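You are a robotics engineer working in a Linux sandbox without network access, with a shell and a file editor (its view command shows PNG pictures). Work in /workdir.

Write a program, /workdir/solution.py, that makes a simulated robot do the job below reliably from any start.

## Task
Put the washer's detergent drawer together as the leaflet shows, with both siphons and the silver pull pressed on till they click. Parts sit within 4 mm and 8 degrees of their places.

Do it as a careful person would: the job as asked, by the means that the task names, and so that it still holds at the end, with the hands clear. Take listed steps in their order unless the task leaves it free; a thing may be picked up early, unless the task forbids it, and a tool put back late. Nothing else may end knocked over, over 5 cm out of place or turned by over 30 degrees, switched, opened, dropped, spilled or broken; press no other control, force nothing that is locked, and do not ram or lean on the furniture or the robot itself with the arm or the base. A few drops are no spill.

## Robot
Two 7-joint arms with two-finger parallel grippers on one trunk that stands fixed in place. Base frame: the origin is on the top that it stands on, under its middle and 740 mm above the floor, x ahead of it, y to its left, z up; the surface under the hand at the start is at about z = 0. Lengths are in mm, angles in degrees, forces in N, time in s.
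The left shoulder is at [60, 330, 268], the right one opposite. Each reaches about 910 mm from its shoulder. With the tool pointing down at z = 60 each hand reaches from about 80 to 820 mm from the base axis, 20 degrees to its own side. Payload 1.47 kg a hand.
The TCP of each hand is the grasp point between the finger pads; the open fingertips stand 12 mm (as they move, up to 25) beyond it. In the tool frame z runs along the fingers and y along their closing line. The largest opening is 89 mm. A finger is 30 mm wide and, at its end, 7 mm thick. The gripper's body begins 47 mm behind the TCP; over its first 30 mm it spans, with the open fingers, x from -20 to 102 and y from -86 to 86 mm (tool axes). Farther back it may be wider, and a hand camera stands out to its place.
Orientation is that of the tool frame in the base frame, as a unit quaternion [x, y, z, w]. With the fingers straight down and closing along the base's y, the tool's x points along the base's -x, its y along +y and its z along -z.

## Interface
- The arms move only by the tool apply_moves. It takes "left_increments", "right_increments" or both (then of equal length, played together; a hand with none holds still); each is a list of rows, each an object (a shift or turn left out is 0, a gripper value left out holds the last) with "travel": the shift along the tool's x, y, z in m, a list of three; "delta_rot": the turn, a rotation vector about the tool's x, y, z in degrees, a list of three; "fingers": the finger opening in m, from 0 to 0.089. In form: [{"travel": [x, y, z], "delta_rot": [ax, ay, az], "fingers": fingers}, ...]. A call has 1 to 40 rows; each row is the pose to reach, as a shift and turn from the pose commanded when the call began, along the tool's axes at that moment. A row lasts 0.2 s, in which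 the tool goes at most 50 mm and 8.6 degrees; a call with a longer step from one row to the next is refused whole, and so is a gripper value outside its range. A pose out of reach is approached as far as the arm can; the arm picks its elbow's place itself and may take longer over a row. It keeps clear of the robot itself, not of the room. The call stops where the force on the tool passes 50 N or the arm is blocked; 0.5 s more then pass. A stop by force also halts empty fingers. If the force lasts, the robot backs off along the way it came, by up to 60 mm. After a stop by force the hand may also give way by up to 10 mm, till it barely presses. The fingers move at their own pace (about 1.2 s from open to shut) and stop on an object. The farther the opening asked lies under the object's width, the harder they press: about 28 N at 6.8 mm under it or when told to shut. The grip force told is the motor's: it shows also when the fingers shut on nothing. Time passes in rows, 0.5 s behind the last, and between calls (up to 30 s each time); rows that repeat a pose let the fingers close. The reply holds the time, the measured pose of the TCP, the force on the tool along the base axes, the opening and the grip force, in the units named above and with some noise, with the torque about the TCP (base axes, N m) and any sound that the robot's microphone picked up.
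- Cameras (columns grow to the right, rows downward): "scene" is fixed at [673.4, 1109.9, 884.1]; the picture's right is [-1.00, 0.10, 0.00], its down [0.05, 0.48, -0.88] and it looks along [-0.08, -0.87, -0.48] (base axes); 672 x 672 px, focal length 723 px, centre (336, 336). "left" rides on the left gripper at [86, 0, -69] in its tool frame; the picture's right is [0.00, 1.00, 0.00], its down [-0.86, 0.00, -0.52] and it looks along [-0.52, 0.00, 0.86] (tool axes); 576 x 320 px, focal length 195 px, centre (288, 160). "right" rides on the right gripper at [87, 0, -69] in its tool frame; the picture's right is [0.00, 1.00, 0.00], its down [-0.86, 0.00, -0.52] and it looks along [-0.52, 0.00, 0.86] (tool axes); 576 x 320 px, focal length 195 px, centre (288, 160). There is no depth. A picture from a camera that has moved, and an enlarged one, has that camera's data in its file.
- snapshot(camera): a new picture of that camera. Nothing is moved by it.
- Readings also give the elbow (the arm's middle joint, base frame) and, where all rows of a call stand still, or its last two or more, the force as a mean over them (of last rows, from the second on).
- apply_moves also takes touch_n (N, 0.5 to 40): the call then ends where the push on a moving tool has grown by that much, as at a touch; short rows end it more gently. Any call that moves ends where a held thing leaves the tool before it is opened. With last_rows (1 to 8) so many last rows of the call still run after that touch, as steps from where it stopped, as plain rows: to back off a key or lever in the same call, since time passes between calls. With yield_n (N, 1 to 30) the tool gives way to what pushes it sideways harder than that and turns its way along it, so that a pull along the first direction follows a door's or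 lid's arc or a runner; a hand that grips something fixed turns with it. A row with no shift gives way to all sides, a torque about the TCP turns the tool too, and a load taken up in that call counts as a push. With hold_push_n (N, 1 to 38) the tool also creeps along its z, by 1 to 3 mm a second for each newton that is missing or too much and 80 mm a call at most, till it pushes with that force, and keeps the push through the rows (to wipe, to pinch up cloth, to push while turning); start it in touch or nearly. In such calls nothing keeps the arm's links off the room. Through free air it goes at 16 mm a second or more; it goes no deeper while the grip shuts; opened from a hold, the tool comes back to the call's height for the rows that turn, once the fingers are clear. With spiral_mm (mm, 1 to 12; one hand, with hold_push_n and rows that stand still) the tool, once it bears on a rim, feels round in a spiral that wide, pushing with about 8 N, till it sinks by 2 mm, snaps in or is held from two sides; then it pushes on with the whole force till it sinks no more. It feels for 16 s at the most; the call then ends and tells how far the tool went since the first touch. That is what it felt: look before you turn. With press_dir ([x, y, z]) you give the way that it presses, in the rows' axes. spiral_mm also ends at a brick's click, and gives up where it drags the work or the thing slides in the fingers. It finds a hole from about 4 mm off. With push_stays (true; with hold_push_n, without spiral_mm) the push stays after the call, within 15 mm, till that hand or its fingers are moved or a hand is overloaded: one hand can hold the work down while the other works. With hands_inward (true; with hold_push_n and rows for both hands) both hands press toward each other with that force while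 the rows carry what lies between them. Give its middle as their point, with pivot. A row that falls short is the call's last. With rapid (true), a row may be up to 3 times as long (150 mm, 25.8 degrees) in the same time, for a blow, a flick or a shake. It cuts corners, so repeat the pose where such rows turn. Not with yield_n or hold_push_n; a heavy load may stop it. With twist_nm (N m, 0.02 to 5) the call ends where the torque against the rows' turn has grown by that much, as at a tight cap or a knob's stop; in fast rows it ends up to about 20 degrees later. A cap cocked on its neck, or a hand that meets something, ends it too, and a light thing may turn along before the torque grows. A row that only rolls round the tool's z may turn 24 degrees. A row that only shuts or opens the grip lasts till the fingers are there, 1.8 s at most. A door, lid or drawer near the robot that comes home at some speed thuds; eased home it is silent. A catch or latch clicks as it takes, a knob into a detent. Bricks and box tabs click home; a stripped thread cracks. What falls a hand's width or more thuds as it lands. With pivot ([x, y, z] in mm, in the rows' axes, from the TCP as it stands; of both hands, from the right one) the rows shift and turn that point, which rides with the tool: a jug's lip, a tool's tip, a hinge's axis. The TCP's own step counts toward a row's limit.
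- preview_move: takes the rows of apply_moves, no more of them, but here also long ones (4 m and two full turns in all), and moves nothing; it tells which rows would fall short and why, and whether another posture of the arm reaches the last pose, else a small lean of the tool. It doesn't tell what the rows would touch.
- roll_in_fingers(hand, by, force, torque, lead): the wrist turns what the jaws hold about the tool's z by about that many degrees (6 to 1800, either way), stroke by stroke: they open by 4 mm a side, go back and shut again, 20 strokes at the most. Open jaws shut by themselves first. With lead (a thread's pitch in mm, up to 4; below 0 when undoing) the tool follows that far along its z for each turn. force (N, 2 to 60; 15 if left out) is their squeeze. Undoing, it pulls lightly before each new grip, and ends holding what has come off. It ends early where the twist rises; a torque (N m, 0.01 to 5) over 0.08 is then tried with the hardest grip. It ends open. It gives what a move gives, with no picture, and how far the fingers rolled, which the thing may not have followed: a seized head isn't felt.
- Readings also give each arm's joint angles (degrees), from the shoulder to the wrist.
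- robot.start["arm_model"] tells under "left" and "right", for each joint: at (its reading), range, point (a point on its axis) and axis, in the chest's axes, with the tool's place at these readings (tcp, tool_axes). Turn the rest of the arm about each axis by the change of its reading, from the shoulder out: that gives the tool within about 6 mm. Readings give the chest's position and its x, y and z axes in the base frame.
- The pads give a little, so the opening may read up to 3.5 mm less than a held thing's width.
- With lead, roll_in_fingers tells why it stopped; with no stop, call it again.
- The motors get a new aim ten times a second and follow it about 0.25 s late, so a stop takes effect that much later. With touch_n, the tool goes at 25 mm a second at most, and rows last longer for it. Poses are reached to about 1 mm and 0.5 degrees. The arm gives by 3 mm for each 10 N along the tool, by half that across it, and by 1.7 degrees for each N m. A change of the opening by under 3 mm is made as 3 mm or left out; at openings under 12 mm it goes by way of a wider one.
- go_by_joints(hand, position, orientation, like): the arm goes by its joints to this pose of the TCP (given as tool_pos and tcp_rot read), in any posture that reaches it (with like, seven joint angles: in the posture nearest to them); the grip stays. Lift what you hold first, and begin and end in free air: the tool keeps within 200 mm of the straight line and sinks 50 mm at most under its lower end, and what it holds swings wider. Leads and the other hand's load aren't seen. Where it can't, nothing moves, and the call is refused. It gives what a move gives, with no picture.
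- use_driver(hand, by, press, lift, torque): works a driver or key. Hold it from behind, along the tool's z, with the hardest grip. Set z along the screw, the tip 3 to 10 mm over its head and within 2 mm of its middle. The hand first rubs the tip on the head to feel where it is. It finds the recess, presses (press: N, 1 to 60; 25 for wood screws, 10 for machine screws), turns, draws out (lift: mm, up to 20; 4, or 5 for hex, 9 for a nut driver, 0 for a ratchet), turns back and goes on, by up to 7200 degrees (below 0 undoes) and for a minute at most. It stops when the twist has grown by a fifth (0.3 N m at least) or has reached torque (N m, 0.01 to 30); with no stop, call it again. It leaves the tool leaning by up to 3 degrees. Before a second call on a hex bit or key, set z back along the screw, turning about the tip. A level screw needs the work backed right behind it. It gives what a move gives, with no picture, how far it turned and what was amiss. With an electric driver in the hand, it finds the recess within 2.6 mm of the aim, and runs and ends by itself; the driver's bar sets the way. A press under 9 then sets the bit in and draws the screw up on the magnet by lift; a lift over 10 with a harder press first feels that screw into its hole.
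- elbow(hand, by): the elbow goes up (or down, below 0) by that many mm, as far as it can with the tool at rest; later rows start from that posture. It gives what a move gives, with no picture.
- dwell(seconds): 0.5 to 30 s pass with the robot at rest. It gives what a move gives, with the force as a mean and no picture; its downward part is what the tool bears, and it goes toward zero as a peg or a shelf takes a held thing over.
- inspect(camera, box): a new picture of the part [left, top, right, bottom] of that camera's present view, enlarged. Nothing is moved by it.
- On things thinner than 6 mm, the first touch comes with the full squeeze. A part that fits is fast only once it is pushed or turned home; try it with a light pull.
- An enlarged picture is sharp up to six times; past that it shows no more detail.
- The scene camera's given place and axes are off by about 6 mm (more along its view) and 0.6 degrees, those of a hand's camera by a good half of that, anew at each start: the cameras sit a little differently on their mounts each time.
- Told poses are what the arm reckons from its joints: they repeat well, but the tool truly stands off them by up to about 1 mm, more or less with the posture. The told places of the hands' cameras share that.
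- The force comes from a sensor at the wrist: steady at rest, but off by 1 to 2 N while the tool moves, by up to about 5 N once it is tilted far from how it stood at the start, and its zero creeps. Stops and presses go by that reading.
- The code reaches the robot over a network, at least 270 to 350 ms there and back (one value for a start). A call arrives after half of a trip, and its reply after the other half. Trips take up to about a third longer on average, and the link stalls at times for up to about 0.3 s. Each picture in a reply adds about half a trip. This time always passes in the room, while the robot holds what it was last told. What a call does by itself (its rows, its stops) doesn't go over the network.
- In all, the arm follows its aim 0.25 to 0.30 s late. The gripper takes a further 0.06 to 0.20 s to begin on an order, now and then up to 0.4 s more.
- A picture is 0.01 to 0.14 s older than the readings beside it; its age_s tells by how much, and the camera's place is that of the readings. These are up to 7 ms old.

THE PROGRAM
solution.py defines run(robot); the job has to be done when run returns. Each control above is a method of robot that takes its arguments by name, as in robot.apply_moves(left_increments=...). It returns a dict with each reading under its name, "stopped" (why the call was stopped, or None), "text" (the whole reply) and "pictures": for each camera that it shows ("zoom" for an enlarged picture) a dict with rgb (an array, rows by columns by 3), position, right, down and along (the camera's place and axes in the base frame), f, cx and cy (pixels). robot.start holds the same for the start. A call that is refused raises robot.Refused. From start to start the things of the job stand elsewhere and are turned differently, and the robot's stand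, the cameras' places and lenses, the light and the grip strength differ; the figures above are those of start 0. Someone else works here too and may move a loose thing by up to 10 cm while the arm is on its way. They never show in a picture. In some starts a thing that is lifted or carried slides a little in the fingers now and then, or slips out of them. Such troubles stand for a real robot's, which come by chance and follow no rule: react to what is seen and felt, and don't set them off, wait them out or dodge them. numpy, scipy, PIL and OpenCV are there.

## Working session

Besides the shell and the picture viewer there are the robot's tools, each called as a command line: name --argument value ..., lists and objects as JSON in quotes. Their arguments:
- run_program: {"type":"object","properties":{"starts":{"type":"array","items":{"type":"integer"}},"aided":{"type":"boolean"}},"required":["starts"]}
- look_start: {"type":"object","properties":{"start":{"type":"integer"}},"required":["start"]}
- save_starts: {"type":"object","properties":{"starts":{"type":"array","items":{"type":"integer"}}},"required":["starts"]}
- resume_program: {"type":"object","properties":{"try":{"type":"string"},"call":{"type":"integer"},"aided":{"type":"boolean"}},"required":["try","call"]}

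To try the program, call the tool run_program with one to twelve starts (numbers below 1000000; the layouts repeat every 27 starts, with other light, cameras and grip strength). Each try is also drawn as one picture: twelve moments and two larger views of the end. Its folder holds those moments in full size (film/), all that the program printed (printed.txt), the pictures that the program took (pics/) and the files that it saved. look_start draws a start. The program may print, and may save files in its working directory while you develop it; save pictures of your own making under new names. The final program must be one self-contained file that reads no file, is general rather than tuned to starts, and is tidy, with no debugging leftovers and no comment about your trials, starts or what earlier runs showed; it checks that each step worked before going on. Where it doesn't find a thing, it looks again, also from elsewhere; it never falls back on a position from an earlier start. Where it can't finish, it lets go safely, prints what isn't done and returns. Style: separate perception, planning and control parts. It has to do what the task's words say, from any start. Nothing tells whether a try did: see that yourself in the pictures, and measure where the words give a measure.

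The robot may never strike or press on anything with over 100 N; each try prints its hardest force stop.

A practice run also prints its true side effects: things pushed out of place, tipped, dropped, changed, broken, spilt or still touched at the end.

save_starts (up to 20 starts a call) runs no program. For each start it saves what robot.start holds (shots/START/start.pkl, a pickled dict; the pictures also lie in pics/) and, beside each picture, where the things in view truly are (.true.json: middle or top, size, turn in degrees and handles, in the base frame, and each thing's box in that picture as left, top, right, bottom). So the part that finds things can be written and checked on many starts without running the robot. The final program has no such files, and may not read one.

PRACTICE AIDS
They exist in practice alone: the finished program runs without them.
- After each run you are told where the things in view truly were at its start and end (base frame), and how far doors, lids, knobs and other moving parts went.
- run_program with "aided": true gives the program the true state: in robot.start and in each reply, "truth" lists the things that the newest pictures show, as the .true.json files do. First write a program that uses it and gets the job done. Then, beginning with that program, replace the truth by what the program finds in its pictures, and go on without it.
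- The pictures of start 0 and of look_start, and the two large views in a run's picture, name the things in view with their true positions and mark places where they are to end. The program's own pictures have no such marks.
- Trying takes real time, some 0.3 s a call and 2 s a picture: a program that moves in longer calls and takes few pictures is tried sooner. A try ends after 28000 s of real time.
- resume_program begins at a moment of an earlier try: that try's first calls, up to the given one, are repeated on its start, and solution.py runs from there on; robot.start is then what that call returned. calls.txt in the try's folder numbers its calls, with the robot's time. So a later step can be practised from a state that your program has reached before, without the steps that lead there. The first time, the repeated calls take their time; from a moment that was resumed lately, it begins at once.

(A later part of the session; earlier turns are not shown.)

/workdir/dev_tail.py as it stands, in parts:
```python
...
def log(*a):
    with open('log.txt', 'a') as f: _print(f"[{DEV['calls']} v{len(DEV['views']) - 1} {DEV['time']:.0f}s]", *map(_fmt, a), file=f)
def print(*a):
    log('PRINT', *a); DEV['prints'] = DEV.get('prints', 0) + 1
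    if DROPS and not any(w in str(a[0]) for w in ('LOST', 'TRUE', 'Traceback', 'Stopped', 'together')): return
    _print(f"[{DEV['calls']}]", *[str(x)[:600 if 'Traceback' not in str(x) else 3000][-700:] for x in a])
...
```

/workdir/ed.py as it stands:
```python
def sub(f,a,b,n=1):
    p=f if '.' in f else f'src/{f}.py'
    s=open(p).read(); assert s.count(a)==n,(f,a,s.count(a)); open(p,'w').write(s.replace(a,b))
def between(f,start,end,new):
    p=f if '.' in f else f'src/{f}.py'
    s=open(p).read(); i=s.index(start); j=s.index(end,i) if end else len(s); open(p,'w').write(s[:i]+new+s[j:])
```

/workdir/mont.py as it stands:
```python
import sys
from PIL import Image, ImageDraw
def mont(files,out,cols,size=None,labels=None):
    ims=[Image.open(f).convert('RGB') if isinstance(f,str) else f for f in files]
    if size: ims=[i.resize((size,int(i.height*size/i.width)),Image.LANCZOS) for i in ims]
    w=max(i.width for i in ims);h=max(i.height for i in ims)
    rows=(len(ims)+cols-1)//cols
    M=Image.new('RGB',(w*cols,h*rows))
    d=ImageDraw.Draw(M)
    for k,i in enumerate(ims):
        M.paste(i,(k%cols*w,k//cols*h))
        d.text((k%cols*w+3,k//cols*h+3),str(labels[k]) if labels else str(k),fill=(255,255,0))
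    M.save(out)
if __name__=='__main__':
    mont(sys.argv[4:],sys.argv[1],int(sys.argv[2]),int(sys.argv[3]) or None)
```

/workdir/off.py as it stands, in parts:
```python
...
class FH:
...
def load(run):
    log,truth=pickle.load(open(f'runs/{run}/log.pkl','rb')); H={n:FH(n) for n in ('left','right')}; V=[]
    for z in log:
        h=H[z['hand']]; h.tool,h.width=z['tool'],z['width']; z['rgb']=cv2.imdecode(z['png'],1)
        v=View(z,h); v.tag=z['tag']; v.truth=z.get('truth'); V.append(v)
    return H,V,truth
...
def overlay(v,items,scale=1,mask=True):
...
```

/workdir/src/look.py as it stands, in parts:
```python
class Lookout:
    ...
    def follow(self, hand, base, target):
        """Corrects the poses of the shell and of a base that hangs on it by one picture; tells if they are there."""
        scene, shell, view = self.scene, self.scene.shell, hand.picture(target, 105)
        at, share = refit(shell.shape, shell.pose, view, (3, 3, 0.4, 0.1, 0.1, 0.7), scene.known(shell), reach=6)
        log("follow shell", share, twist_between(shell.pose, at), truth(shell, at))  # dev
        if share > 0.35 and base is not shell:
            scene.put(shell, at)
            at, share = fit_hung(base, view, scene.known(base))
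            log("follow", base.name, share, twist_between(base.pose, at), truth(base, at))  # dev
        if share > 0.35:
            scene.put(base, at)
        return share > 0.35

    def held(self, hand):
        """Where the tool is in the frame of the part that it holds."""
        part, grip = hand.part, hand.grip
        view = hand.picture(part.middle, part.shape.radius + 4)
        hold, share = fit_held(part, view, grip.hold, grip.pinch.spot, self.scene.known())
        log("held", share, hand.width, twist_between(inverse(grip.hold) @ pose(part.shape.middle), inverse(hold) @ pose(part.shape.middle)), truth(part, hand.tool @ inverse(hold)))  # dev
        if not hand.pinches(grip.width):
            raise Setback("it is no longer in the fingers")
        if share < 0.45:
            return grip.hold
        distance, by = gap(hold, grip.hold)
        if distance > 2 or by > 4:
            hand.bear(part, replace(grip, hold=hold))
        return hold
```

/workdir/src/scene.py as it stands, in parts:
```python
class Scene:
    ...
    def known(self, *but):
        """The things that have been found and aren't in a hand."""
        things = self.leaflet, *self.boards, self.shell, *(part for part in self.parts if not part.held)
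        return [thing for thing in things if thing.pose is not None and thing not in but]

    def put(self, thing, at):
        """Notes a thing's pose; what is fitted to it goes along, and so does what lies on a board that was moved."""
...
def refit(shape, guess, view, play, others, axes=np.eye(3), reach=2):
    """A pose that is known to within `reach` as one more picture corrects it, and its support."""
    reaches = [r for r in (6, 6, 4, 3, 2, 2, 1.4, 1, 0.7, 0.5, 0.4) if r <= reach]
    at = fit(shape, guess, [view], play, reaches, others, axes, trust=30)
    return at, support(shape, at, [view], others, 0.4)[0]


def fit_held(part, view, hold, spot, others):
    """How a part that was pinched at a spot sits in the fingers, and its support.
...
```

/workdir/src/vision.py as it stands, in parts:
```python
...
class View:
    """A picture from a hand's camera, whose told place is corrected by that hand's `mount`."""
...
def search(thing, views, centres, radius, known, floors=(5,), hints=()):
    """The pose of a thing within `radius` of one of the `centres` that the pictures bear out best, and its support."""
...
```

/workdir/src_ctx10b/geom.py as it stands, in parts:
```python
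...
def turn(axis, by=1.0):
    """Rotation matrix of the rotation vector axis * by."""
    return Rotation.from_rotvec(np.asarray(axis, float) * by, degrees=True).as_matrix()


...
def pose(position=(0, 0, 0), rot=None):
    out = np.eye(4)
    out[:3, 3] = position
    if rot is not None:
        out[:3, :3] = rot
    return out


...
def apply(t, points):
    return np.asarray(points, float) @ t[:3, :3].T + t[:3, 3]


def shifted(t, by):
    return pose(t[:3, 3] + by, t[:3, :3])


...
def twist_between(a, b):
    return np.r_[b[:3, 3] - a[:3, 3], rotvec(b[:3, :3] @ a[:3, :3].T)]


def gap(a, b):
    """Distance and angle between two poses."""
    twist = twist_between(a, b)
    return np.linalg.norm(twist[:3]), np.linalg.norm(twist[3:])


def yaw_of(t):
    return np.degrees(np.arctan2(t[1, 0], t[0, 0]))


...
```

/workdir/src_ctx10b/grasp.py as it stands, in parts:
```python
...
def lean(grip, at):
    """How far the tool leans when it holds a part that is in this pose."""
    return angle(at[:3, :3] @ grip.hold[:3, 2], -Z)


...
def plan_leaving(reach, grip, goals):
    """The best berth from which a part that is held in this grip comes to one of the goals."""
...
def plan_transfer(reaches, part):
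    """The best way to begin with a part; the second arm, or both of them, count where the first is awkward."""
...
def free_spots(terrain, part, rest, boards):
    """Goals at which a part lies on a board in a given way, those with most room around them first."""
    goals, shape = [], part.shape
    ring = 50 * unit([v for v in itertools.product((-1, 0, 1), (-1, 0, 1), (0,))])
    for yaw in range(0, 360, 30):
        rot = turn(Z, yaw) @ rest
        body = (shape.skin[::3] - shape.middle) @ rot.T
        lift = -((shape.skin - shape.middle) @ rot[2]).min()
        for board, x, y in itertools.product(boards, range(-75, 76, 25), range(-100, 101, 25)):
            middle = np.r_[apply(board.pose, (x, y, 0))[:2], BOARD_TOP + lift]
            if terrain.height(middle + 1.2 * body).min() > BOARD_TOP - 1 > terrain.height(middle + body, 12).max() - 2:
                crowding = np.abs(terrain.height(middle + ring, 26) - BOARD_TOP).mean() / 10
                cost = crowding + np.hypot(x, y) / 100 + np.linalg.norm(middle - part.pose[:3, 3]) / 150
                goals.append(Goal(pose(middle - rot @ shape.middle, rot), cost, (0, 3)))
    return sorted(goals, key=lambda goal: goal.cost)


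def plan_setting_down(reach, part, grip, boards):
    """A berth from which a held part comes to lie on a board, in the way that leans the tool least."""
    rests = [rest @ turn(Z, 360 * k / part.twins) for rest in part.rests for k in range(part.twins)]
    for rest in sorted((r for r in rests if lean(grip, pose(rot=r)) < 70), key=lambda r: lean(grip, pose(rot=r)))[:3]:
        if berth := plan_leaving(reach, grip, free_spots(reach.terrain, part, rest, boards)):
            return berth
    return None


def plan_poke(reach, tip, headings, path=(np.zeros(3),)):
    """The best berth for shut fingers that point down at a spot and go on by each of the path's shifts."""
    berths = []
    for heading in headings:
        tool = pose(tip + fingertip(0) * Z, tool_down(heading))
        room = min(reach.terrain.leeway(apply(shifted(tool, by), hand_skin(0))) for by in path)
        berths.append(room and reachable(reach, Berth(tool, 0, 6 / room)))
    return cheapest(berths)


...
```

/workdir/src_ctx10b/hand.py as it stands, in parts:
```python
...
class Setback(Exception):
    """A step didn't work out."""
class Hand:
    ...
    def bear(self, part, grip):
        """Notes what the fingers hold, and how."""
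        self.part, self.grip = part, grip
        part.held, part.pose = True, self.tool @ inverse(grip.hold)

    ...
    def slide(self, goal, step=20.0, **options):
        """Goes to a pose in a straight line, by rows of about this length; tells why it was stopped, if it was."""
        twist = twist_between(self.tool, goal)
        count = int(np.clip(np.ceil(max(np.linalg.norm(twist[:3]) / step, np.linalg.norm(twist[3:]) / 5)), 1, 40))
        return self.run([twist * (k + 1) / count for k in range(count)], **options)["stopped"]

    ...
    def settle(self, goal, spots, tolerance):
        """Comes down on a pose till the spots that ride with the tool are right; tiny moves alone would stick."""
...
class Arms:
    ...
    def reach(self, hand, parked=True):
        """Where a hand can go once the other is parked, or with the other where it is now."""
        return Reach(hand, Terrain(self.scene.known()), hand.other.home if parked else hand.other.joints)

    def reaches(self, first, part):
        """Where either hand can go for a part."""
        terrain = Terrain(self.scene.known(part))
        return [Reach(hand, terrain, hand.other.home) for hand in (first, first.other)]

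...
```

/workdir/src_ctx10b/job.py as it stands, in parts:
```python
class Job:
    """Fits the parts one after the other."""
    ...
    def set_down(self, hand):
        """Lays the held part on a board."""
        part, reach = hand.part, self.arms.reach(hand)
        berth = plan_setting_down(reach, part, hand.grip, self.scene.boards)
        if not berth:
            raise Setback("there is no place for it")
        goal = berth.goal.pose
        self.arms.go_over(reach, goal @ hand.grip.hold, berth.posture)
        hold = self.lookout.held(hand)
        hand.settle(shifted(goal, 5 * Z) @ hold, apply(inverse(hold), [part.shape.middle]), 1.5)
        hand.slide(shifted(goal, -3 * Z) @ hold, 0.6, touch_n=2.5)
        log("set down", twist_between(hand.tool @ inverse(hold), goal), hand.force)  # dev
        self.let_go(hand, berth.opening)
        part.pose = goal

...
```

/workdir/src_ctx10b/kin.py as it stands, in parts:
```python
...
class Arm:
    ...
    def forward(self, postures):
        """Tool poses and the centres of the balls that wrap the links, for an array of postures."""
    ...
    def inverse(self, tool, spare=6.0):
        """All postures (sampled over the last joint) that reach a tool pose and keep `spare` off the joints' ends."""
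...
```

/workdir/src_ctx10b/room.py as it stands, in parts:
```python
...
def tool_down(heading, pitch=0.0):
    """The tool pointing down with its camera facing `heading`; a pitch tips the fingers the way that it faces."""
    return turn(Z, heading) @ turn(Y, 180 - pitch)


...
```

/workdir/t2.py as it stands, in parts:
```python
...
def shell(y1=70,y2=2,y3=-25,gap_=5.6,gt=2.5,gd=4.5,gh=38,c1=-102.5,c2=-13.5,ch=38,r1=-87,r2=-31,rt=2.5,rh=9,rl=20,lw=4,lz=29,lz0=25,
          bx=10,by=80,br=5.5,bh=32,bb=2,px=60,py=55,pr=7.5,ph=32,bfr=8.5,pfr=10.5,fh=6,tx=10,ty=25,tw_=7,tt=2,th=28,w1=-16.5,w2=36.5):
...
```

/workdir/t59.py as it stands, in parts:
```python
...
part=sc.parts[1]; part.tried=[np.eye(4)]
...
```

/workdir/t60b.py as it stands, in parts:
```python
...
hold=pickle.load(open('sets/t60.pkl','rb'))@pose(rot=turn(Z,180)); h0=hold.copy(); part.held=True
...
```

```bash
cd /workdir && cat > /tmp/e1.py <<'EOF'
exec(open('ed.py').read())
sub('look','''        distance, by = gap(hold, grip.hold)
        if distance > 2 or by > 4:
''','''        distance, by = gap(hold, grip.hold)
        if by > 20:
            hand.bear(part, replace(grip, hold=hold, mishaps=grip.mishaps + 2))
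            raise Setback("it has swung round in the fingers")
        if distance > 2 or by > 4:
''')
sub('look','''        if share > 0.35 and base is not shell:
''','''        if share > 0.28 and base is not shell:
''')
sub('look','''        if share > 0.35:
            scene.put(base, at)
        return share > 0.35
''','''        there = share > (0.28 if base is shell else 0.35)
        if there:
            scene.put(base, at)
        return there
''')
EOF
python /tmp/e1.py; cat src/room.py; ls runs | tail -20; ls runs/027_start1004 | head; cat runs/027_start1004/printed.txt
```

```text
TRAVEL_HEIGHT = 84  # over every part, wherever it may have been put


class Terrain:
    """A height map of things, which are thereby solid down to the table, and copies of it widened by margins."""
    MARGINS = (0, 1, 2, 3, 5, 8, 12, 18, 26)

    def __init__(self, things):
        extent = np.vstack([TABLE_MIDDLE] + [apply(t.pose, t.shape.skin) for t in things])[:, :2].astype(int)
        self.corner, self.size = extent.min(axis=0) - 32, np.ptp(extent, axis=0) + 64
        top = np.zeros(self.size, np.float32)
        for thing in things:
            for solid in thing.shape.solids:
                self._draw(top, solid, thing.pose)
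        self.maps = {0: top}
        for inner, outer in zip(self.MARGINS, self.MARGINS[1:]):
            disc = cv2.getStructuringElement(cv2.MORPH_ELLIPSE, (2 * (outer - inner) + 1,) * 2)
            self.maps[outer] = cv2.dilate(self.maps[inner], disc)

    def _draw(self, top, solid, at):
        cells = self._cells(apply(at, solid.skin(400.0)))
        low, high = np.maximum(np.min(cells, axis=1) - 2, 0), np.minimum(np.max(cells, axis=1) + 3, self.size)
        x, y = np.ogrid[low[0]:high[0], low[1]:high[1]]
        normals, offsets = solid.planes()
        normals = normals @ at[:3, :3].T
        above, below = np.inf, -np.inf
        for normal, offset in zip(normals, offsets + normals @ at[:3, 3]):
            room = offset - normal[0] * (x + self.corner[0]) - normal[1] * (y + self.corner[1])
            if normal[2] >= 0:
                above = np.minimum(above, room / (normal[2] + 1e-9))
            else:
                below = np.maximum(below, room / normal[2])
        patch = top[low[0]:high[0], low[1]:high[1]]
        np.maximum(patch, np.where(above > below, above, 0), out=patch)

    def _cells(self, points):
        return tuple(np.clip((points[..., k] - self.corner[k] + 0.5).astype(int), 0, self.size[k] - 1) for k in (0, 1))

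    def height(self, points, margin=0):
        return self.maps[margin][self._cells(points)]

    def headroom(self, points, margin=0):
        """The least height of the points over what lies within the margin around them."""
        return (points[..., 2] - self.height(points, margin)).min(axis=-1)

    def leeway(self, points):
        """The widest margin that the points keep sideways, or 0 if they touch something."""
        cells, kept = self._cells(points), 0
        for margin in self.MARGINS[1:6]:
            if (points[:, 2] - self.maps[margin][cells]).min() < 1.5:
                break
            kept = margin
        return kept


class Reach:
    """Where one arm can go among the things, the robot's columns and mast, and the other arm in a given posture."""
    UNDERSIDE = unit([v for v in itertools.product((-1, 0, 1), (-1, 0, 1), (-1, 0)) if any(v)])

    def __init__(self, hand, terrain, beside):
        self.hand, self.arm, self.terrain, other = hand, hand.arm, terrain, hand.other.arm
        # Till the tall leaflet has been found, the shoulder's housing is kept turned away from the table.
        self.least_turn = -180 if terrain.maps[0].max() > 200 else 20
        columns = [np.r_[arm.shoulder[:2], z] for arm in (self.arm, other) for z in (30, 110, 190, 270)]
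        columns += [(-20, 0, z) for z in range(30, 700, 80)]
        tool, balls = other.forward(beside)
        self.balls = np.vstack([columns, balls, apply(tool, [CAMERA[:3, 3], 10 * Z])])
        self.radii = np.r_[np.full(len(columns), 70), Arm.BALL_RADII, 45, 60]

    def clearance(self, postures):
        """How far the links of each posture keep from the things and from the rest of the robot."""
        balls, housing = self.arm.forward(postures)[1], self.arm.housing(postures)
        margins = Terrain.MARGINS[::-1]
        margin = np.select([self.terrain.headroom(housing, m) > 8 for m in margins], margins, -20)
        underside = Arm.BALL_RADII[:9, None, None] * self.UNDERSIDE
        underside[:2, :, 2] *= 0.75  # the upper arm is wider than it is thick
        gaps = np.linalg.norm(balls[:, :, None] - self.balls, axis=-1) - Arm.BALL_RADII[:, None] - self.radii
        gaps[:, :5, :4] = np.inf
        links = self.terrain.headroom(balls[:, :9, None] + underside, 18).min(axis=1)
        return np.min([np.maximum(2 * margin - 10, margin / 2), links, gaps.min(axis=(1, 2))], axis=0)

    def off_robot(self, points):
        return (np.linalg.norm(points[..., None, :] - self.balls, axis=-1) > self.radii + 5).all()

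    def posture(self, tool, near=None):
        """The best free posture for a tool pose, and its cost: with the elbow up, or else close to `near`."""
        spare, twist = (10, 95) if near is None else (4, max(95, abs(near[2]) + 15))
        q = self.arm.inverse(tool, spare)
        q = q[(q[:, 0] > self.least_turn) & (np.abs(q[:, 2]) < twist) & (q[:, 3] > 12) & (q[:, 3] < 160)]
        if not len(q) or not self.off_robot(apply(tool, hand_skin(FULL_OPENING)[::12])):
            return None, np.inf
        if near is None:
            balls = self.arm.forward(q)[1]
            line, elbow = unit(balls[:, 7] - self.arm.shoulder), balls[:, 2] - self.arm.shoulder
            side = unit(cross(Z, line))
            swivel = np.degrees(np.arctan2((elbow * side).sum(1), (elbow * cross(line, side)).sum(1)))
            cost = (swivel / 20) ** 2 + (q[:, 2] / 90) ** 2 + (q[:, 4] / 110) ** 2
            cost += np.abs(q - self.hand.joints).sum(axis=1) / 300
            cost += np.clip([np.abs(q[:, 6]) - 140, 35 - q[:, 3], 30 - q[:, 5]], 0, None).sum(axis=0) / 12
        else:
            cost = np.abs(q - near).max(axis=1) / 20
        best = np.argsort(cost)[:30]
        room = self.clearance(q[best])
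        cramp = 3 * _ramp(room, 40, 0) + 12 * _ramp(room, 9, 0) if near is None else 0
        cost = np.where((room >= 1) & (cost[best] < 5), cost[best] + cramp, np.inf)
        return (q[best[cost.argmin()]], cost.min()) if np.isfinite(cost.min()) else (None, np.inf)

    def sweep_clear(self, start, end, skin):
        """Whether the arm, and the points that ride with its tool, pass high and free from one posture to another."""
        path = np.linspace(start, end, int(np.abs(end - start).max() / 2) + 2)
        tools, room = self.arm.forward(path)[0], self.clearance(path)
        points = skin @ tools[:, :3, :3].transpose(0, 2, 1) + tools[:, None, :3, 3]
        return (points[..., 2].min() > TRAVEL_HEIGHT and (self.terrain.headroom(points, 26) > 22).all()
                and (room > min(5, room[0] - 2)).all() and self.off_robot(points[1:, ::8]))

    def beeline(self, start, end, skin, level):
        """Postures between two others that keep the tool on the straight way, and its skin over a level."""
        first, last = self.arm.forward(np.array([start, end]))[0][:, :3, 3]
        count, stops = int(max(np.linalg.norm(last - first) / 90, np.abs(end - start).max() / 50)) + 2, []
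        for spot, near in zip(np.linspace(first, last, count)[1:-1], np.linspace(start, end, count)[1:-1]):
            stops.append(self.posture(_lifted(pose(spot, self.arm.forward(near)[0][:3, :3]), skin, level), near)[0])
        return stops

    def route(self, goal, posture, skin, origin=None):
        """The lowest free way to a tool pose, if any: a pose to rise to, and the postures from there to above the goal.

        A load goes by the beeline where it can, so that it stays over the table and isn't flung if it slips.
        """
        here, joints = origin or (self.hand.tool, self.hand.joints)
        ways = [self.beeline] * bool(self.hand.part) + [lambda *_: [], lambda *_: [self.hand.home]]
        for way, level in itertools.product(ways, TRAVEL_HEIGHT + np.array([3, 12, 25, 50, 90, 140, 200, 260])):
            risen = _lifted(here, skin, level)
            start, strain = self.posture(risen, joints) if risen[2, 3] > here[2, 3] else (joints, 0)
            end, stretch = self.posture(_lifted(goal, skin, level), posture)
            if np.isfinite(strain + stretch):
                stops = [start, *way(start, end, skin, level), end]
                if (all(stop is not None for stop in stops)
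                        and all(self.sweep_clear(*leg, skin) for leg in itertools.pairwise(stops))):
                    return risen, stops[1:]
        return None


def _lifted(tool, skin, level):
    """The tool pose, raised as far as it takes for the points that ride with it to be over a level."""
    return shifted(tool, max(0, level - apply(tool, skin)[:, 2].min()) * Z)


def tool_down(heading, pitch=0.0):
    """The tool pointing down with its camera facing `heading`; a pitch tips the fingers the way that it faces."""
    return turn(Z, heading) @ turn(Y, 180 - pitch)


def plan_view(reach, target, distance, earlier, skin, hiding, variety):
    """A tool pose and posture that show the target from another side than the earlier camera poses did.

    With a `variety` over 0 the camera is to be turned differently as well; below 0 the wrist is spared.
    """
    here, options = reach.hand.tool @ CAMERA, []
    for heading, pitch in itertools.product(range(0, 360, 30), (-30, -15, 0, 15, 30)):
        rot = tool_down(heading, pitch) @ CAMERA[:3, :3]
        for across, down, extra in itertools.product((-0.6, 0, 0.6), (-0.35, 0), (0, 60, 140)):
            sight = rot @ unit([across, down, 1])
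            if sight[2] > -0.66:
                continue
            fresh = min([np.linalg.norm(sight - unit(target - c[:3, 3]))
                         + max(variety, 0) * np.linalg.norm(rot - c[:3, :3]) for c in earlier], default=-sight[2])
            score = min(fresh, 0.8 + 3 * max(variety, 0)) + min(variety, 0) * np.linalg.norm(rot - here[:3, :3])
            options.append((score - extra / 250 - abs(pitch) / 400, pose(target - (distance + extra) * sight, rot)))
    for _, camera in sorted(options, key=lambda option: -option[0]):
        tool = camera @ inverse(CAMERA)
        points = apply(tool, skin)
        free = points[:, 2].min() > TRAVEL_HEIGHT + 3 and reach.terrain.headroom(points, 26) > 30
        if free and not hiding(camera[:3, 3]):
            posture, cost = reach.posture(tool)
            if cost < 4:
                yield tool, posture
026_start32
026_start33
026_start36
026_start41
026_start44
026_start46
027_start1000
027_start1001
027_start1002
027_start1003
027_start1004
027_start1005
027_start1006
027_start1007
027_start1008
028_start1003
028_start1004
028_start1007
028_start1008
tmp
calls.txt
film
film.png
pics
printed.txt
solution.py
The front panel: it doesn't find its way in.
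The front panel: it doesn't find its way in.
The front panel: it doesn't find its way in.
The drawer is put together.
```

```bash
cd /workdir && cat pm.py; cat t59.py; cat t63.py; cat off.py
```

```text
"""pm.py run id,id,... [cols] [size]"""
import sys,glob
from mont import mont
ids=sys.argv[2].split(',')
fs=[glob.glob(f'runs/{sys.argv[1]}/pics/{int(i):03d}_*.png')[0] for i in ids]
mont(fs,'pics/m.png',int(sys.argv[3]) if len(sys.argv)>3 else 3,int(sys.argv[4]) if len(sys.argv)>4 else 500,ids)
exec(open('off.py').read())
import json
st=pickle.load(open(sorted(glob.glob('runs/028_start1003/state_*.pkl'),key=lambda f:int(f.split('_')[-1][:-4]))[1],'rb'))
class R: start=st['start']
job=Job(R); sc=job.scene
for t in (sc.leaflet,*sc.boards,sc.shell,*sc.parts): t.pose,t.fitted=st['things'][t.name]
for h in job.arms.hands: h.mount,h.white,h.home,h.tool,h.joints,h.width=st['hands'][h.name]; h.joints=h.home; h.tool=h.arm.forward(h.home)[0]
L,Rr=job.arms.hands
lens=R.start['pictures']['right']; tool0=pose(R.start['right_tool_pos'],Rotation.from_quat(R.start['right_tcp_rot']).as_matrix())
def cam(p): return pose(p['position'],Rotation.from_matrix(np.array([p['right'],p['down'],p['along']]).T).as_matrix())
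C=inverse(tool0)@cam(lens)
def view(i,width=14):
    f=glob.glob(f'runs/027_start1003/pics/{i:03d}_*.png')[0]; p=json.load(open(f[:-3]+'json')); p['rgb']=np.array(Image.open(f).convert('RGB'))
    h=FH('right'); h.mount,h.white=Rr.mount,Rr.white; h.tool=cam(p)@inverse(C); h.width=width
    return View(p,h)
part=sc.parts[1]; part.tried=[np.eye(4)]
V=[view(i) for i in (332,334,336)]
at,sh=search(part,V,(500,-70,0),60,sc.known(part),(4,40)); part.pose=at; print(sh,part.middle,at[:3,2])
if __name__=='__main__':
    v=view(348,19); print('tool at held',v.tool)
    t0=time.time(); tr=plan_transfer(job.arms.reaches(Rr,part),part); print(time.time()-t0, tr.reach.hand.name,tr.cost,tr.leaving,tr.grip.pinch,tr.grip.plays,tr.grip.skew,tr.taking.tool)
    for i in (348,368,377,387,396,405,424,433,451,460,480,490,520,546,574,602,631,658,686): 
        v=view(i,19); print(i,v.tool[:3,3],v.tool[:3,2],v.tool[:3,0])
exec(open('off.py').read())
import re
def mk(z):
    h=FH(z['hand']); h.tool,h.width,h.mount,h.white=z['tool'],z['width'],z['mount'],z['white']; z['rgb']=cv2.imdecode(z['png'],1); v=View(z,h); v.poses=z['poses']; v.truth=z['truth']; return v
n=0
for r in sorted(glob.glob('runs/02[2-9]_start*'))[int(sys.argv[1])::2]:
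    if not os.path.exists(r+'/log.pkl'): continue
    txt=open(r+'/log.txt').read(); name=None; cases=[]
    for l in txt.splitlines():
        m=re.search(r'CHECKPOINT (.*?) real',l)
        if m: name=m[1]
        m=re.search(r'v(\d+) \d+s\] held ([\d.]+) ([\d.]+) \[(.*?)\] \|T d=\[(.*?)\]',l)
        if m and float(m[2])<0.65: cases.append((int(m[1]),name,float(m[2]),np.array(m[4].split(),float),np.array(m[5].split(),float)))
    if not cases: continue
    L,T=pickle.load(open(r+'/log.pkl','rb'))
    for i,name,share,tw,e in cases:
        v=mk(L[i]); sc=scene_at(v); p=next(p for p in sc.parts if p.name==name); p.held=True
        if p.pose is None: continue
        hold=inverse(p.pose)@v.tool; h,sh=fit_held(p,v,hold,apply(hold,(0,0,fingertip(v.hand.width)-5)),sc.known())
        t=twist_between(inverse(hold)@pose(p.shape.middle),inverse(h)@pose(p.shape.middle)); n+=1
        if np.abs(t-tw).max()>1.5: print(r[5:],i,name,share,'->',round(sh,2),'old',tw,'new',t,'err old',e,'new',(apply(v.tool@inverse(h),p.shape.middle)-v.truth[tn(p)]['centre']),flush=True)
print(n,'cases')
import pickle,sys,os,time,glob
import numpy as np
np.set_printoptions(precision=2,suppress=True,linewidth=220)
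for f in 'geom parts vision scene kin room grasp hand look job'.split():
    if os.path.exists(f'src/{f}.py'): exec(compile(open(f'src/{f}.py').read(),f'src/{f}.py','exec'))
class FakeRobot:
    def __init__(s,n): s.start=pickle.load(open(f'shots/{n}/start.pkl','rb'))
from PIL import Image, ImageDraw
from mont import mont
class FH:
    def __init__(s,n): s.name=n; s.mount=np.eye(4); s.white=np.float32([0.02,-0.07]); s.part=None; s.other=None
def load(run):
    log,truth=pickle.load(open(f'runs/{run}/log.pkl','rb')); H={n:FH(n) for n in ('left','right')}; V=[]
    for z in log:
        h=H[z['hand']]; h.tool,h.width=z['tool'],z['width']; z['rgb']=cv2.imdecode(z['png'],1)
        v=View(z,h); v.tag=z['tag']; v.truth=z.get('truth'); V.append(v)
    return H,V,truth
TN={'shell':'detergent drawer shell','leaflet':'detergent drawer leaflet','front panel':'drawer front panel','silver pull':'silver drawer pull'}
def tn(t): return TN.get(t.name,t.name)
def overlay(v,items,scale=1,mask=True):
    im=v.rgb.copy()
    if mask: im[~v.clear]=im[~v.clear]//2+np.uint8([0,0,100])
    im=cv2.resize(im,None,fx=scale,fy=scale,interpolation=cv2.INTER_CUBIC)
    for shape,T in items:
        if T is None: continue
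        P,t,o,outl,idx=shape.visible_edges(apply(inverse(T),v.camera[:3,3]))
        for u,ol in zip((v.project(apply(T,P))+.5)*scale-.5,outl):
            if abs(u).max()<5000: cv2.circle(im,tuple(int(x) for x in np.round(u*16)),12,(255,0,0) if ol else (0,255,255),-1,cv2.LINE_AA,4)
    return Image.fromarray(im)

def err(t,at,T):
    c=apply(at,t.shape.middle); tr=T[tn(t)]
    tilt=np.degrees(np.arccos(np.clip(at[2,2],-1,1)))
    dy=(yaw_of(at)-tr['yaw']+180/t.twins)%(360/t.twins)-180/t.twins
    return f"d={np.linalg.norm(c-tr['centre']):5.1f} dz={c[2]-tr['centre'][2]:4.1f} tilt {tilt:4.0f}/{tr['tilt']:3.0f} dyaw {dy:5.1f}"
def whiten(H,V,shell):
    for h in H.values():
        h.white=np.median(np.vstack([v.chroma()[v.silhouette(shell.shape.solids,shell.pose,0)&v.clear] for v in V if v.hand is h and v.tag.startswith('shell')]),axis=0)

def log(*a): print(*a)
def truth(*a): return ''
def load2(run):
    """views of a dev run, each with its own frozen hand"""
    L,T=pickle.load(open(f'runs/{run}/log.pkl','rb')); V=[]
    for z in L:
        h=FH(z['hand']); h.tool,h.width,h.mount,h.white=z['tool'],z['width'],z['mount'],z['white']; z['rgb']=cv2.imdecode(z['png'],1)
        if z['rgb'] is None or z['rgb'].ndim<3: V.append(None); continue
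        v=View(z,h); v.truth=z['truth']; v.poses=z['poses']; v.call=z['call']; V.append(v)
    return V
def scene_at(v):
    sc=Scene()
    for t in (sc.leaflet,*sc.boards,sc.shell,*sc.parts): t.pose=v.poses.get(t.name)
    return sc
def show(V,ids,cols=3,size=500,out='pics/m.png',only=None):
    ims=[]
    for i in ids:
        sc=scene_at(V[i]); ims.append(overlay(V[i],[(t.shape,t.pose) for t in sc.known() if only is None or any(o in t.name for o in only)],mask=False))
    mont(ims,out,cols,size,ids)
```

```bash
cd /workdir && cat > /tmp/e2.py <<'EOF'
exec(open('ed.py').read())
between('grasp','def plan_setting_down','def plan_poke','''def plan_setting_down(reach, part, grip, boards):
    """A berth from which a held part comes to lie on a board: so that the tool leans least, or else as it hangs."""
    def tilt(rest):
        return lean(grip, pose(rot=rest))

    spins = [turn(Z, spin) for spin in np.linspace(0, 360, part.twins, endpoint=False)]
    rests = sorted((min((rest @ spin for spin in spins), key=tilt) for rest in part.rests), key=tilt)
    for rest in (*(rest for rest in rests if tilt(rest) < 70), tool_down(0) @ grip.hold[:3, :3].T):
        if berth := plan_leaving(reach, grip, free_spots(reach.terrain, part, rest, boards)):
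            return berth
    return None


''')
sub('grasp','rot), cost, (0, 3)))','rot), cost, (0, 3, 6, 10)))')
sub('job','''        hand.settle(shifted(goal, 5 * Z) @ hold, apply(inverse(hold), [part.shape.middle]), 1.5)
        hand.slide(shifted(goal, -3 * Z) @ hold, 0.6, touch_n=2.5)
''','''        hand.settle(shifted(goal, 25 * Z) @ hold, apply(inverse(hold), [part.shape.middle]), 1.5)
        hand.slide(shifted(goal, -7 * Z) @ hold, 0.8, touch_n=2.5)
''')
EOF
python /tmp/e2.py; cat t60.py t60b.py; grep -n "470\|476\|482\|491" runs/027_start1004/calls.txt | head; sed -n 1,5p runs/027_start1004/calls.txt
```

```text
exec(open('t59.py').read().split("if __name__")[0])
if not os.path.exists('sets/t60.pkl'):
    tr=plan_fishing(job.arms.reaches(Rr,part)[0],part); pickle.dump(tr.grip.hold,open('sets/t60.pkl','wb'))
hold=pickle.load(open('sets/t60.pkl','rb'))@pose(rot=turn(Z,180)); h0=hold.copy(); part.held=True
ims=[]
for i in (348,368,377,387,396,405,424,433,451,460,480,490,520,546,574,602,631):
    v=view(i,19); s0=support(part.shape,v.tool@inverse(hold),[v],sc.known(),0.4)[0]
    t0=time.time(); h,share=fit_held(part,v,hold,(0,0,42),sc.known()); t0=time.time()-t0; d,by=gap(h,hold)
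    if share>0.45 and (d>2 or by>4): hold=h
    a=inverse(h); print(i,f'{s0:.2f} -> {share:.2f}','cap',apply(a,(0,0,42)),'axis',a[:3,2],f'{d:.1f} {by:.1f} {t0:.1f}s')
    ims.append(overlay(v,[(part.shape,v.tool@a)],mask=False))
a=inverse(h0); print('plan','cap',apply(a,(0,0,42)),'axis',a[:3,2])
mont(ims[:12],'pics/m.png',4,420)
exec(open('t59.py').read().split("if __name__")[0])
if not os.path.exists('sets/t60.pkl'):
    tr=plan_fishing(job.arms.reaches(Rr,part)[0],part); pickle.dump(tr.grip.hold,open('sets/t60.pkl','wb'))
hold=pickle.load(open('sets/t60.pkl','rb'))@pose(rot=turn(Z,180)); h0=hold.copy(); part.held=True
ims=[]
for i in (348,368,377,387,396,405,424,433,451,460,480,490,520,546,574,602,631):
    v=view(i,19); s0=support(part.shape,v.tool@inverse(hold),[v],sc.known(),0.4)[0]
    t0=time.time(); h,share=fit_held(part,v,hold,(0,0,42),sc.known()); t0=time.time()-t0; d,by=gap(h,hold)
    pass
    a=inverse(h); print(i,f'{s0:.2f} -> {share:.2f}','cap',apply(a,(0,0,42)),'axis',a[:3,2],f'{d:.1f} {by:.1f} {t0:.1f}s')
    ims.append(overlay(v,[(part.shape,v.tool@a)],mask=False))
a=inverse(h0); print('plan','cap',apply(a,(0,0,42)),'axis',a[:3,2])
mont(ims[:12],'pics/m.png',4,420)
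470:470 929.2 s go_by_joints
476:476 936.8 s inspect
482:482 949.5 s apply_moves
491:491 962.4 s apply_moves
1 1.4 s apply_moves
2 2.9 s apply_moves
3 6.8 s go_by_joints
4 10.2 s go_by_joints
5 13.6 s go_by_joints
```

```bash
cd /workdir && ls runs/027_start1004/pics | grep png | awk -F_ '$1>=455 && $1<=660' | tr '\n' ' '; sed -n '465,535p' runs/027_start1004/calls.txt | cut -c1-200
```

```text
455_zoom.png 457_zoom.png 459_zoom.png 460_right.png 461_left.png 465_zoom.png 470_right.png 476_right.png 477_zoom.png 482_right.png 483_zoom.png 491_right.png 492_zoom.png 503_zoom.png 506_zoom.png 510_zoom.png 511_right.png 512_left.png 513_right.png 516_right.png 517_zoom.png 520_right.png 522_zoom.png 529_right.png 530_zoom.png 532_right.png 533_zoom.png 544_zoom.png 547_zoom.png 551_zoom.png 552_right.png 554_left.png 555_right.png 559_right.png 560_zoom.png 564_right.png 565_zoom.png 572_right.png 573_zoom.png 580_right.png 581_zoom.png 593_zoom.png 596_zoom.png 600_zoom.png 601_right.png 602_left.png 603_right.png 608_right.png 619_zoom.png 621_zoom.png 623_zoom.png 624_left.png 625_right.png 628_zoom.png 632_left.png 637_left.png 638_zoom.png 642_left.png 643_zoom.png 645_left.png 646_zoom.png 656_zoom.png 658_zoom.png 465 921.4 s inspect
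466 923.8 s snapshot
467 924.4 s snapshot
468 925.0 s snapshot
469 927.3 s go_by_joints
470 929.2 s go_by_joints
471 929.6 s snapshot
472 930.3 s inspect
473 933.8 s apply_moves
474 935.7 s apply_moves
475 936.1 s snapshot
476 936.8 s inspect
477 939.2 s apply_moves
478 941.2 s apply_moves
479 943.3 s apply_moves
480 945.4 s apply_moves
481 947.4 s apply_moves
482 949.5 s apply_moves
483 949.9 s snapshot
484 950.5 s inspect
485 952.8 s apply_moves
486 953.2 s snapshot
487 953.8 s inspect
488 956.3 s apply_moves
489 958.3 s apply_moves
490 960.4 s apply_moves
491 962.4 s apply_moves
492 964.5 s apply_moves
493 966.5 s apply_moves
494 969.2 s apply_moves
495 972.0 s apply_moves
496 973.7 s go_by_joints
497 975.4 s go_by_joints
498 975.7 s inspect
499 977.6 s go_by_joints
500 979.2 s go_by_joints
501 979.6 s inspect
502 981.5 s go_by_joints
503 983.1 s go_by_joints
504 984.9 s go_by_joints
505 985.3 s inspect
506 987.9 s snapshot
507 988.4 s snapshot
508 989.0 s snapshot
509 992.6 s go_by_joints
510 995.1 s go_by_joints
511 997.2 s go_by_joints
512 997.6 s snapshot
513 998.2 s inspect
514 1001.8 s apply_moves
515 1003.7 s apply_moves
516 1005.8 s apply_moves
517 1006.1 s snapshot
518 1006.8 s inspect
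519 1009.3 s apply_moves
520 1011.3 s apply_moves
521 1013.3 s apply_moves
522 1015.4 s apply_moves
523 1017.4 s apply_moves
524 1019.5 s apply_moves
525 1019.9 s snapshot
526 1020.7 s inspect
527 1023.0 s apply_moves
528 1025.2 s apply_moves
529 1027.2 s apply_moves
530 1029.3 s apply_moves
531 1031.3 s apply_moves
532 1033.5 s apply_moves
533 1033.9 s snapshot
534 1034.5 s inspect
535 1036.9 s apply_moves
```

```bash
cd /workdir && python pm.py 027_start1004 465,470,476,477,482,483,491,492,503,516,517,520 4 480
```

```text
(no output)
```

View /workdir/pics/m.png

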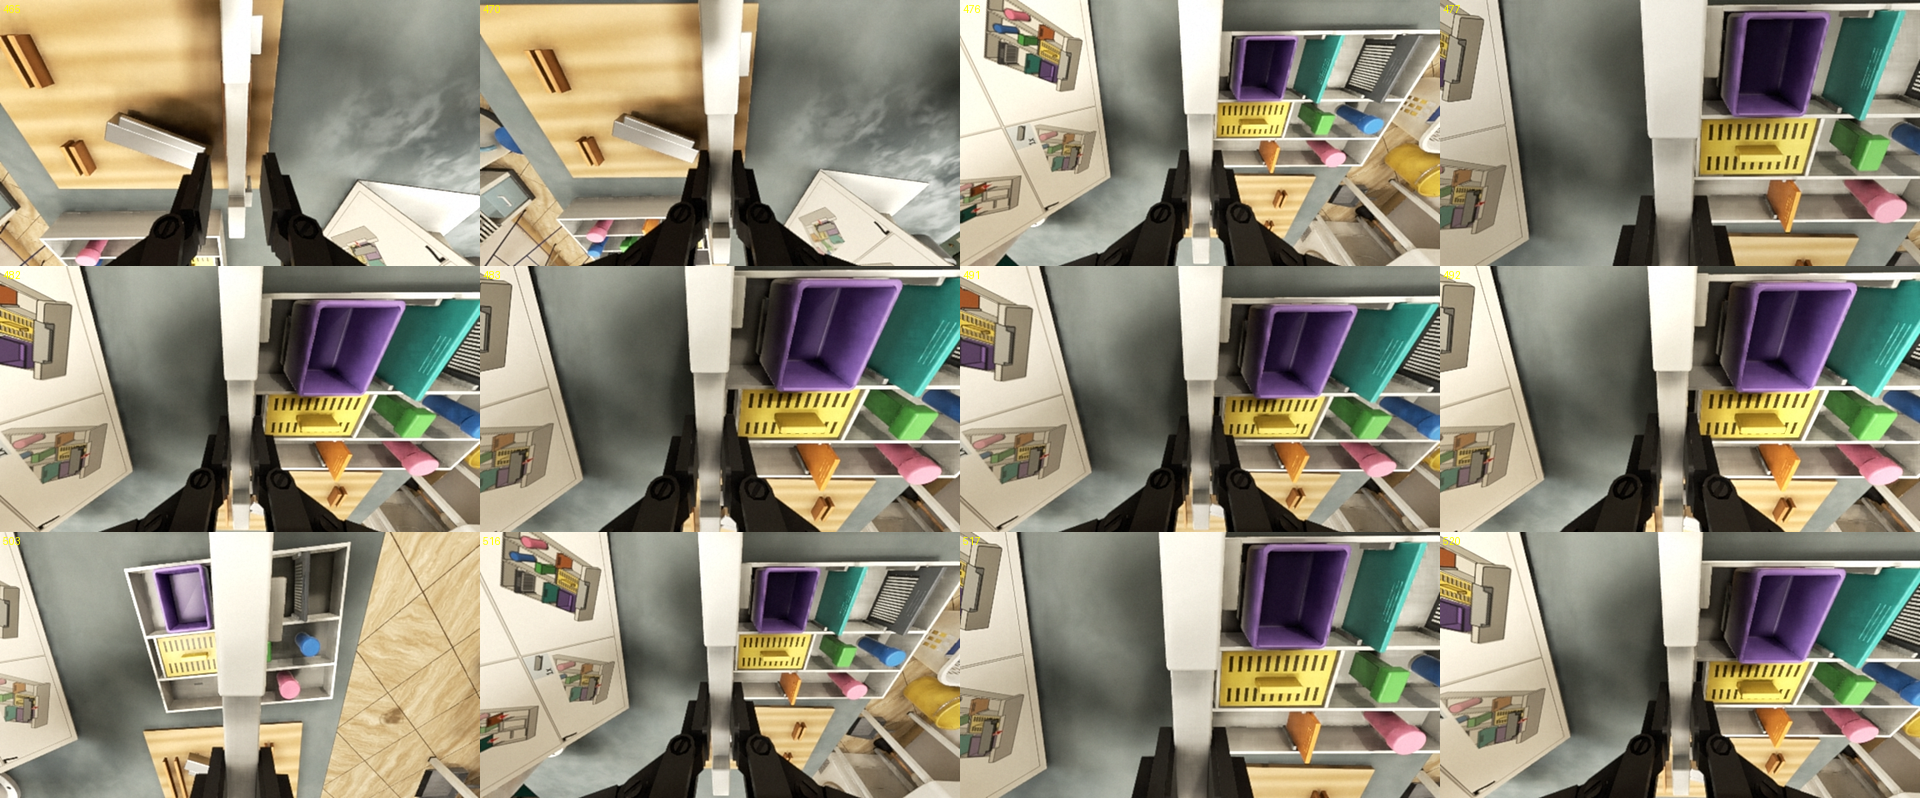

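```bash
cd /workdir && grep -n "CHECKPOINT front" -A28 runs/028_start1004/log.txt | grep -v recheck | cut -c1-220; ls runs/028_start1004/state*
```

```text
277:[397 v127 803s] CHECKPOINT front panel real 982s
278-[406 v130 819s] find front panel 38 0.72 [2.30 2.29 2.29 2.28] |T d=[-0.1 0.8 0.8] tilt 0/0 dyaw 0.4
279-[406 v130 819s] mark front panel [14.76 11.79]
285-[408 v132 819s] plan right to seat cost 3.5 grip 0.6 w14 pick tilt 0 camup True open 30 c1.7 | place tilt 0 open 30 drop 0 c1.3
286-[412 v133 830s] in view 168.00
287-[412 v133 830s] confirm front panel 0.75 [ 0.35 -0.47 0.06 -0.18 0.17 -0.01] |T d=[0.4 0.4 0.8] tilt 0/0 dyaw 0.4
288-[412 v133 830s] settled 0 [0.17 0.59 0.28]
289-[413 v133 834s] down [ 0.29 0.4 -0.23 -0.21 0.15 0.07]
290-[414 v133 836s] shut 13.90 [0.8 0. 0.2]
291-[416 v134 838s] held 0.78 13.90 [-0. -0.06 0.05 0.07 -0.3 -0.05] |T d=[0.2 1.1 1.4] tilt 0/0 dyaw 0.3
292-[422 v135 848s] held 0.65 13.90 [ 0.22 -0.55 0.29 -0.09 0.51 0.49] |T d=[ 0.2 -0.7 0.8] tilt 1/1 dyaw -0.2
293-[423 v136 848s] follow shell 0.64 [-0.24 -0.04 0.32 -0.01 -0. -0.33] |T d=[-0.6 0.7 0.1] tilt 0/0 dyaw 0.0
294-[427 v136 859s] settled 4 [0.59 0.41 0.52]
295-[428 v137 859s] held 0.67 13.90 [ 0.04 -0.77 0.02 -0.07 0.64 0.48] |T d=[-0.6 -0. 0. ] tilt 0/1 dyaw 0.2
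296-[429 v138 859s] follow shell 0.58 [-0.2 0.5 0.2 -0.01 0. -0.03] |T d=[-0.8 1.2 0.3] tilt 0/0 dyaw 0.0
297-[435 v138 872s] settled 5 [1.37 0.21 0.39]
298-[436 v139 872s] held 0.67 13.90 [ 0.01 -1.1 0.11 -0.11 0.75 0.42] |T d=[-0.3 -0.1 0. ] tilt 0/1 dyaw 0.3
299-[437 v140 872s] follow shell 0.60 [ 0.83 0.13 0.14 0. -0. 0.14] |T d=[-1. 1.3 0.4] tilt 0/0 dyaw 0.2
300-[438 v140 876s] settled 1 [0.28 0.28 0.5 ]
301-[439 v140 879s] lead 14.66 [ 0.5 -0.5 -1.1] [ 0.08 0.77 -14.66 -0.03 0.27 -0.11]
302-[440 v140 883s] in 1.14 [ 0.1 -0.6 0.2] [-0.29 -0.01 -1.14 -0.28 0.34 -0.02]
303-[443 v141 887s] follow shell 0.63 [ 0.65 0.94 0.05 -0. 0. -0.02] |T d=[-1.4 1.2 0.4] tilt 0/0 dyaw 0.1
304-[444 v142 887s] glance front panel 0.73 [ 0.3 0.5 -1.69 0.26 -1.91 -0.01] |T d=[-0.8 1. 0.1] tilt 2/2 dyaw 0.1
305-[444 v142 887s] CHECK front panel True [0.93 -0.39 1.92]
runs/028_start1004/state_112.pkl
runs/028_start1004/state_166.pkl
runs/028_start1004/state_201.pkl
runs/028_start1004/state_235.pkl
runs/028_start1004/state_279.pkl
runs/028_start1004/state_317.pkl
runs/028_start1004/state_359.pkl
runs/028_start1004/state_397.pkl
runs/028_start1004/state_444.pkl
runs/028_start1004/state_59.pkl
```

```bash
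cd /workdir && cat > t65.py <<'EOF'
exec(open('off.py').read())
import json
st=pickle.load(open('runs/028_start1004/state_397.pkl','rb'))
class R: start=st['start']
job=Job(R); sc=job.scene
for t in (sc.leaflet,*sc.boards,sc.shell,*sc.parts): t.pose,t.fitted=st['things'][t.name]
for h in job.arms.hands: h.mount,h.white,h.home,h.tool,h.joints,h.width=st['hands'][h.name]; h.joints=h.home; h.tool=h.arm.forward(h.home)[0]
L,Rr=job.arms.hands
lens=R.start['pictures']['right']; tool0=pose(R.start['right_tool_pos'],Rotation.from_quat(R.start['right_tcp_rot']).as_matrix())
def cam(p): return pose(p['position'],Rotation.from_matrix(np.array([p['right'],p['down'],p['along']]).T).as_matrix())
C=inverse(tool0)@cam(lens)
def view(i,width=14):
    f=glob.glob(f'runs/027_start1004/pics/{i:03d}_*.png')[0]; p=json.load(open(f[:-3]+'json')); p['rgb']=np.array(Image.open(f).convert('RGB'))
    h=FH('right'); h.mount,h.white=Rr.mount,Rr.white; h.tool=cam(p)@inverse(C); h.width=width
    return View(p,h)
part=sc.parts[8]; shell=sc.shell
tr=plan_transfer(job.arms.reaches(Rr,part),part); grip=tr.grip; print(tr.leaving.posture, tr.leaving.tool)
part.held=True
ims=[]
for a,b in ((476,477),(482,483),(491,492),(516,517),(520,522),(529,530),(532,533),(559,560),(564,565),(572,573),(580,581)):
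    v=view(a); hold,sh=fit_held(part,v,grip.hold,grip.pinch.spot,sc.known()); part.pose=v.tool@inverse(hold)
    w=view(b); w.loads=[replace(part)]
    res=[]
    for dx,dy,dz in itertools.product((0,-6,6),(0,-6,6),(0,-3,3)):
        res.append(refit(shell.shape,shell.pose@pose((dx,dy,0),turn(Z,dz)),w,(3,3,0.4,0.1,0.1,0.7),sc.known(shell),reach=6))
    at,s2=max(res,key=lambda r:r[1]); sc.put(shell,at)
    loc=inverse(shell.pose)@part.pose
    print(a,f'{sh:.2f} {s2:.2f}','hold',twist_between(inverse(grip.hold)@pose(part.shape.middle),inverse(hold)@pose(part.shape.middle)),'rel',twist_between(pose(part.seat),loc),'shell',shell.middle,f'{yaw_of(shell.pose):.1f}','tool',v.tool[:3,3],f'{yaw_of(v.tool):.1f}')
    ims.append(overlay(w,[(part.shape,part.pose),(shell.shape,shell.pose)],mask=False))
mont(ims[1:7],'pics/m.png',3,640)
EOF
OMP_NUM_THREADS=1 python t65.py
```

```text
[ 31.6   12.72   3.09 130.11  -0.94  37.17 -60.  ] [[ -0.09   1.    -0.   438.28]
 [  1.     0.09   0.   -67.8 ]
 [  0.    -0.    -1.    69.35]
 [  0.     0.     0.     1.  ]]
476 0.74 0.55 hold [ 0.07  0.4  -0.07  0.15  0.27  0.29] rel [-1.45 -0.41 87.38  0.05  0.28 -0.43] shell [558.87 -57.87  19.97] -85.2 tool [436.42 -67.01 156.88] 94.6
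482 0.68 0.61 hold [ 0.07  0.46 -0.02  0.06  0.4   0.26] rel [ 0.78 -2.79 23.09 -0.05 -0.89 -0.05] shell [558.63 -57.21  20.21] -85.3 tool [433.93 -67.05  92.88] 94.9
491 0.73 0.56 hold [ 0.02  0.48 -0.24  0.04  0.25  0.26] rel [-1.82 -0.76 24.29 -0.22 -0.41 -0.13] shell [559.67 -57.27  20.33] -85.2 tool [437.05 -65.14  94.04] 94.9
516 0.71 0.71 hold [-0.05  0.46 -0.1  -0.07  0.3   0.28] rel [-0.21 -0.86 85.91  0.18  0.05 -0.16] shell [560.25 -57.39  20.49] -85.0 tool [437.42 -67.91 155.93] 95.1
520 0.73 0.66 hold [ 0.    0.52 -0.28 -0.04  0.31  0.22] rel [ 0.11 -3.47 23.12  0.08 -0.71  0.22] shell [560.32 -56.77  20.53] -84.9 tool [434.84 -67.17  93.  ] 95.5
529 0.71 0.62 hold [ 0.03  0.47 -0.23 -0.05  0.33  0.26] rel [-0.72 -1.73 24.01 -0.34 -0.41  0.13] shell [561.98 -56.65  20.61] -84.8 tool [438.76 -66.58  94.07] 95.6
532 0.73 0.63 hold [-0.    0.53 -0.29 -0.05  0.3   0.22] rel [-1.3  -0.52 23.16 -0.35 -0.41  0.06] shell [562.36 -56.44  20.6 ] -84.7 tool [440.25 -65.87  93.15] 95.6
559 0.71 0.71 hold [-0.07  0.39 -0.11 -0.01  0.22  0.27] rel [-0.15 -1.17 86.06 -0.15  0.22 -0.23] shell [563.52 -56.87  20.64] -84.4 tool [440.94 -68.8  156.26] 95.6
564 0.68 0.65 hold [ 0.03  0.5  -0.25 -0.07  0.39  0.23] rel [-0.84 -3.07 23.33 -0.12 -0.61  0.09] shell [563.67 -56.03  20.65] -84.2 tool [438.93 -67.02  93.4 ] 96.1
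572 0.72 0.65 hold [ 0.01  0.55 -0.34 -0.09  0.35  0.2 ] rel [-0.94 -1.33 23.7  -0.37 -0.7   0.41] shell [565.16 -56.44  20.72] -84.1 tool [442.4  -67.26  93.78] 96.5
580 0.72 0.67 hold [ 0.01  0.55 -0.31 -0.1   0.34  0.2 ] rel [-1.27 -0.83 23.29 -0.02 -0.34 -0.26] shell [566.34 -55.77  20.76] -83.9 tool [443.71 -66.95  93.41] 96.0
```

```bash
cd /workdir && cat > t66.py <<'EOF'
import glob,re,collections,numpy as np,os
S=collections.defaultdict(list); miss=collections.Counter(); tot=collections.Counter()
for r in sorted(glob.glob('runs/02[1-8]_start*')):
    if not os.path.exists(r+'/log.txt'): continue
    name=None; last=None
    for l in open(r+'/log.txt'):
        m=re.search(r'CHECKPOINT (.*?) real',l)
        if m: name=m[1]
        m=re.search(r'settled (\d) \[(.*?)\]',l)
        if m: last=(int(m[1]),np.array(m[2].split(),float))
        if re.search(r'\] in -?\d',l): S[name].append(last); tot[name]+=1
        if "find its way" in l: miss[name]+=1; print(r[5:],name,last)
for n,v in S.items(): print(n,tot[n],miss[n],np.bincount([a for a,_ in v],minlength=6),np.percentile([b[:2].max() for _,b in v],[50,90,99]).round(2))
EOF
python t66.py
```

```text
026_start36 gel cup (2, array([0.07, 0.2 , 0.64]))
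028_start1003 release catch (5, array([0.14, 0.03, 0.32]))
pink siphon 48 0 [ 6 12  4  8  5 13] [0.23 0.44 0.94]
blue siphon 47 0 [ 7  9  7  4  5 15] [0.25 0.42 0.7 ]
release catch 45 1 [ 3 12  7  9  3 11] [0.22 0.47 1.01]
orange flap 47 0 [ 5  9  8  3  3 19] [0.25 0.69 0.86]
teal flap 48 0 [ 4  7  4  6  2 25] [0.3  0.72 0.89]
dark sieve 47 0 [ 5  9  9  6  3 15] [0.25 0.68 1.06]
slotted cover 46 0 [ 5  9  5  3  1 23] [0.28 0.82 1.14]
gel cup 47 1 [ 3 10  7  7  3 17] [0.27 0.65 0.86]
front panel 47 0 [ 4  4  3  0  4 32] [0.5  1.01 1.33]
silver pull 43 0 [ 7  9  8  3  4 12] [0.24 0.56 0.95]
```

```bash
cd /workdir && export OMP_NUM_THREADS=1 OPENBLAS_NUM_THREADS=1 && python build.py final && awk 'length>120{print FILENAME": "FNR": "length}' solution.py; grep -n "_peaks(Probe" -B3 -A4 src/scene.py
```

```text
2472 lines
solution.py: 1010: 121
53-            consider(moved(x, z, by), (3, 1, 3, 0.7, 5, 0.7), 0.12 + np.linalg.norm([x, z, by / 2]) / 200)
54-    if best()[1] < 0.63:
55-        grid = itertools.product(range(-24, 25, 3), range(-12, 16, 3), range(-98, 99, 7))
56:        for start in _peaks(Probe(part, [view], others), np.array([moved(*change) for change in grid]), 3, range(6), 10):
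57-            middles = apply(start, part.shape.middle), apply(guess, part.shape.middle)
58-            if angle(start[:3, 2], guess[:3, 2]) > 15 or np.linalg.norm(np.subtract(*middles)) > 12:
59-                consider(start, (3, 1, 3, 3, 8, 4), 0.22)
60-    return best()
```

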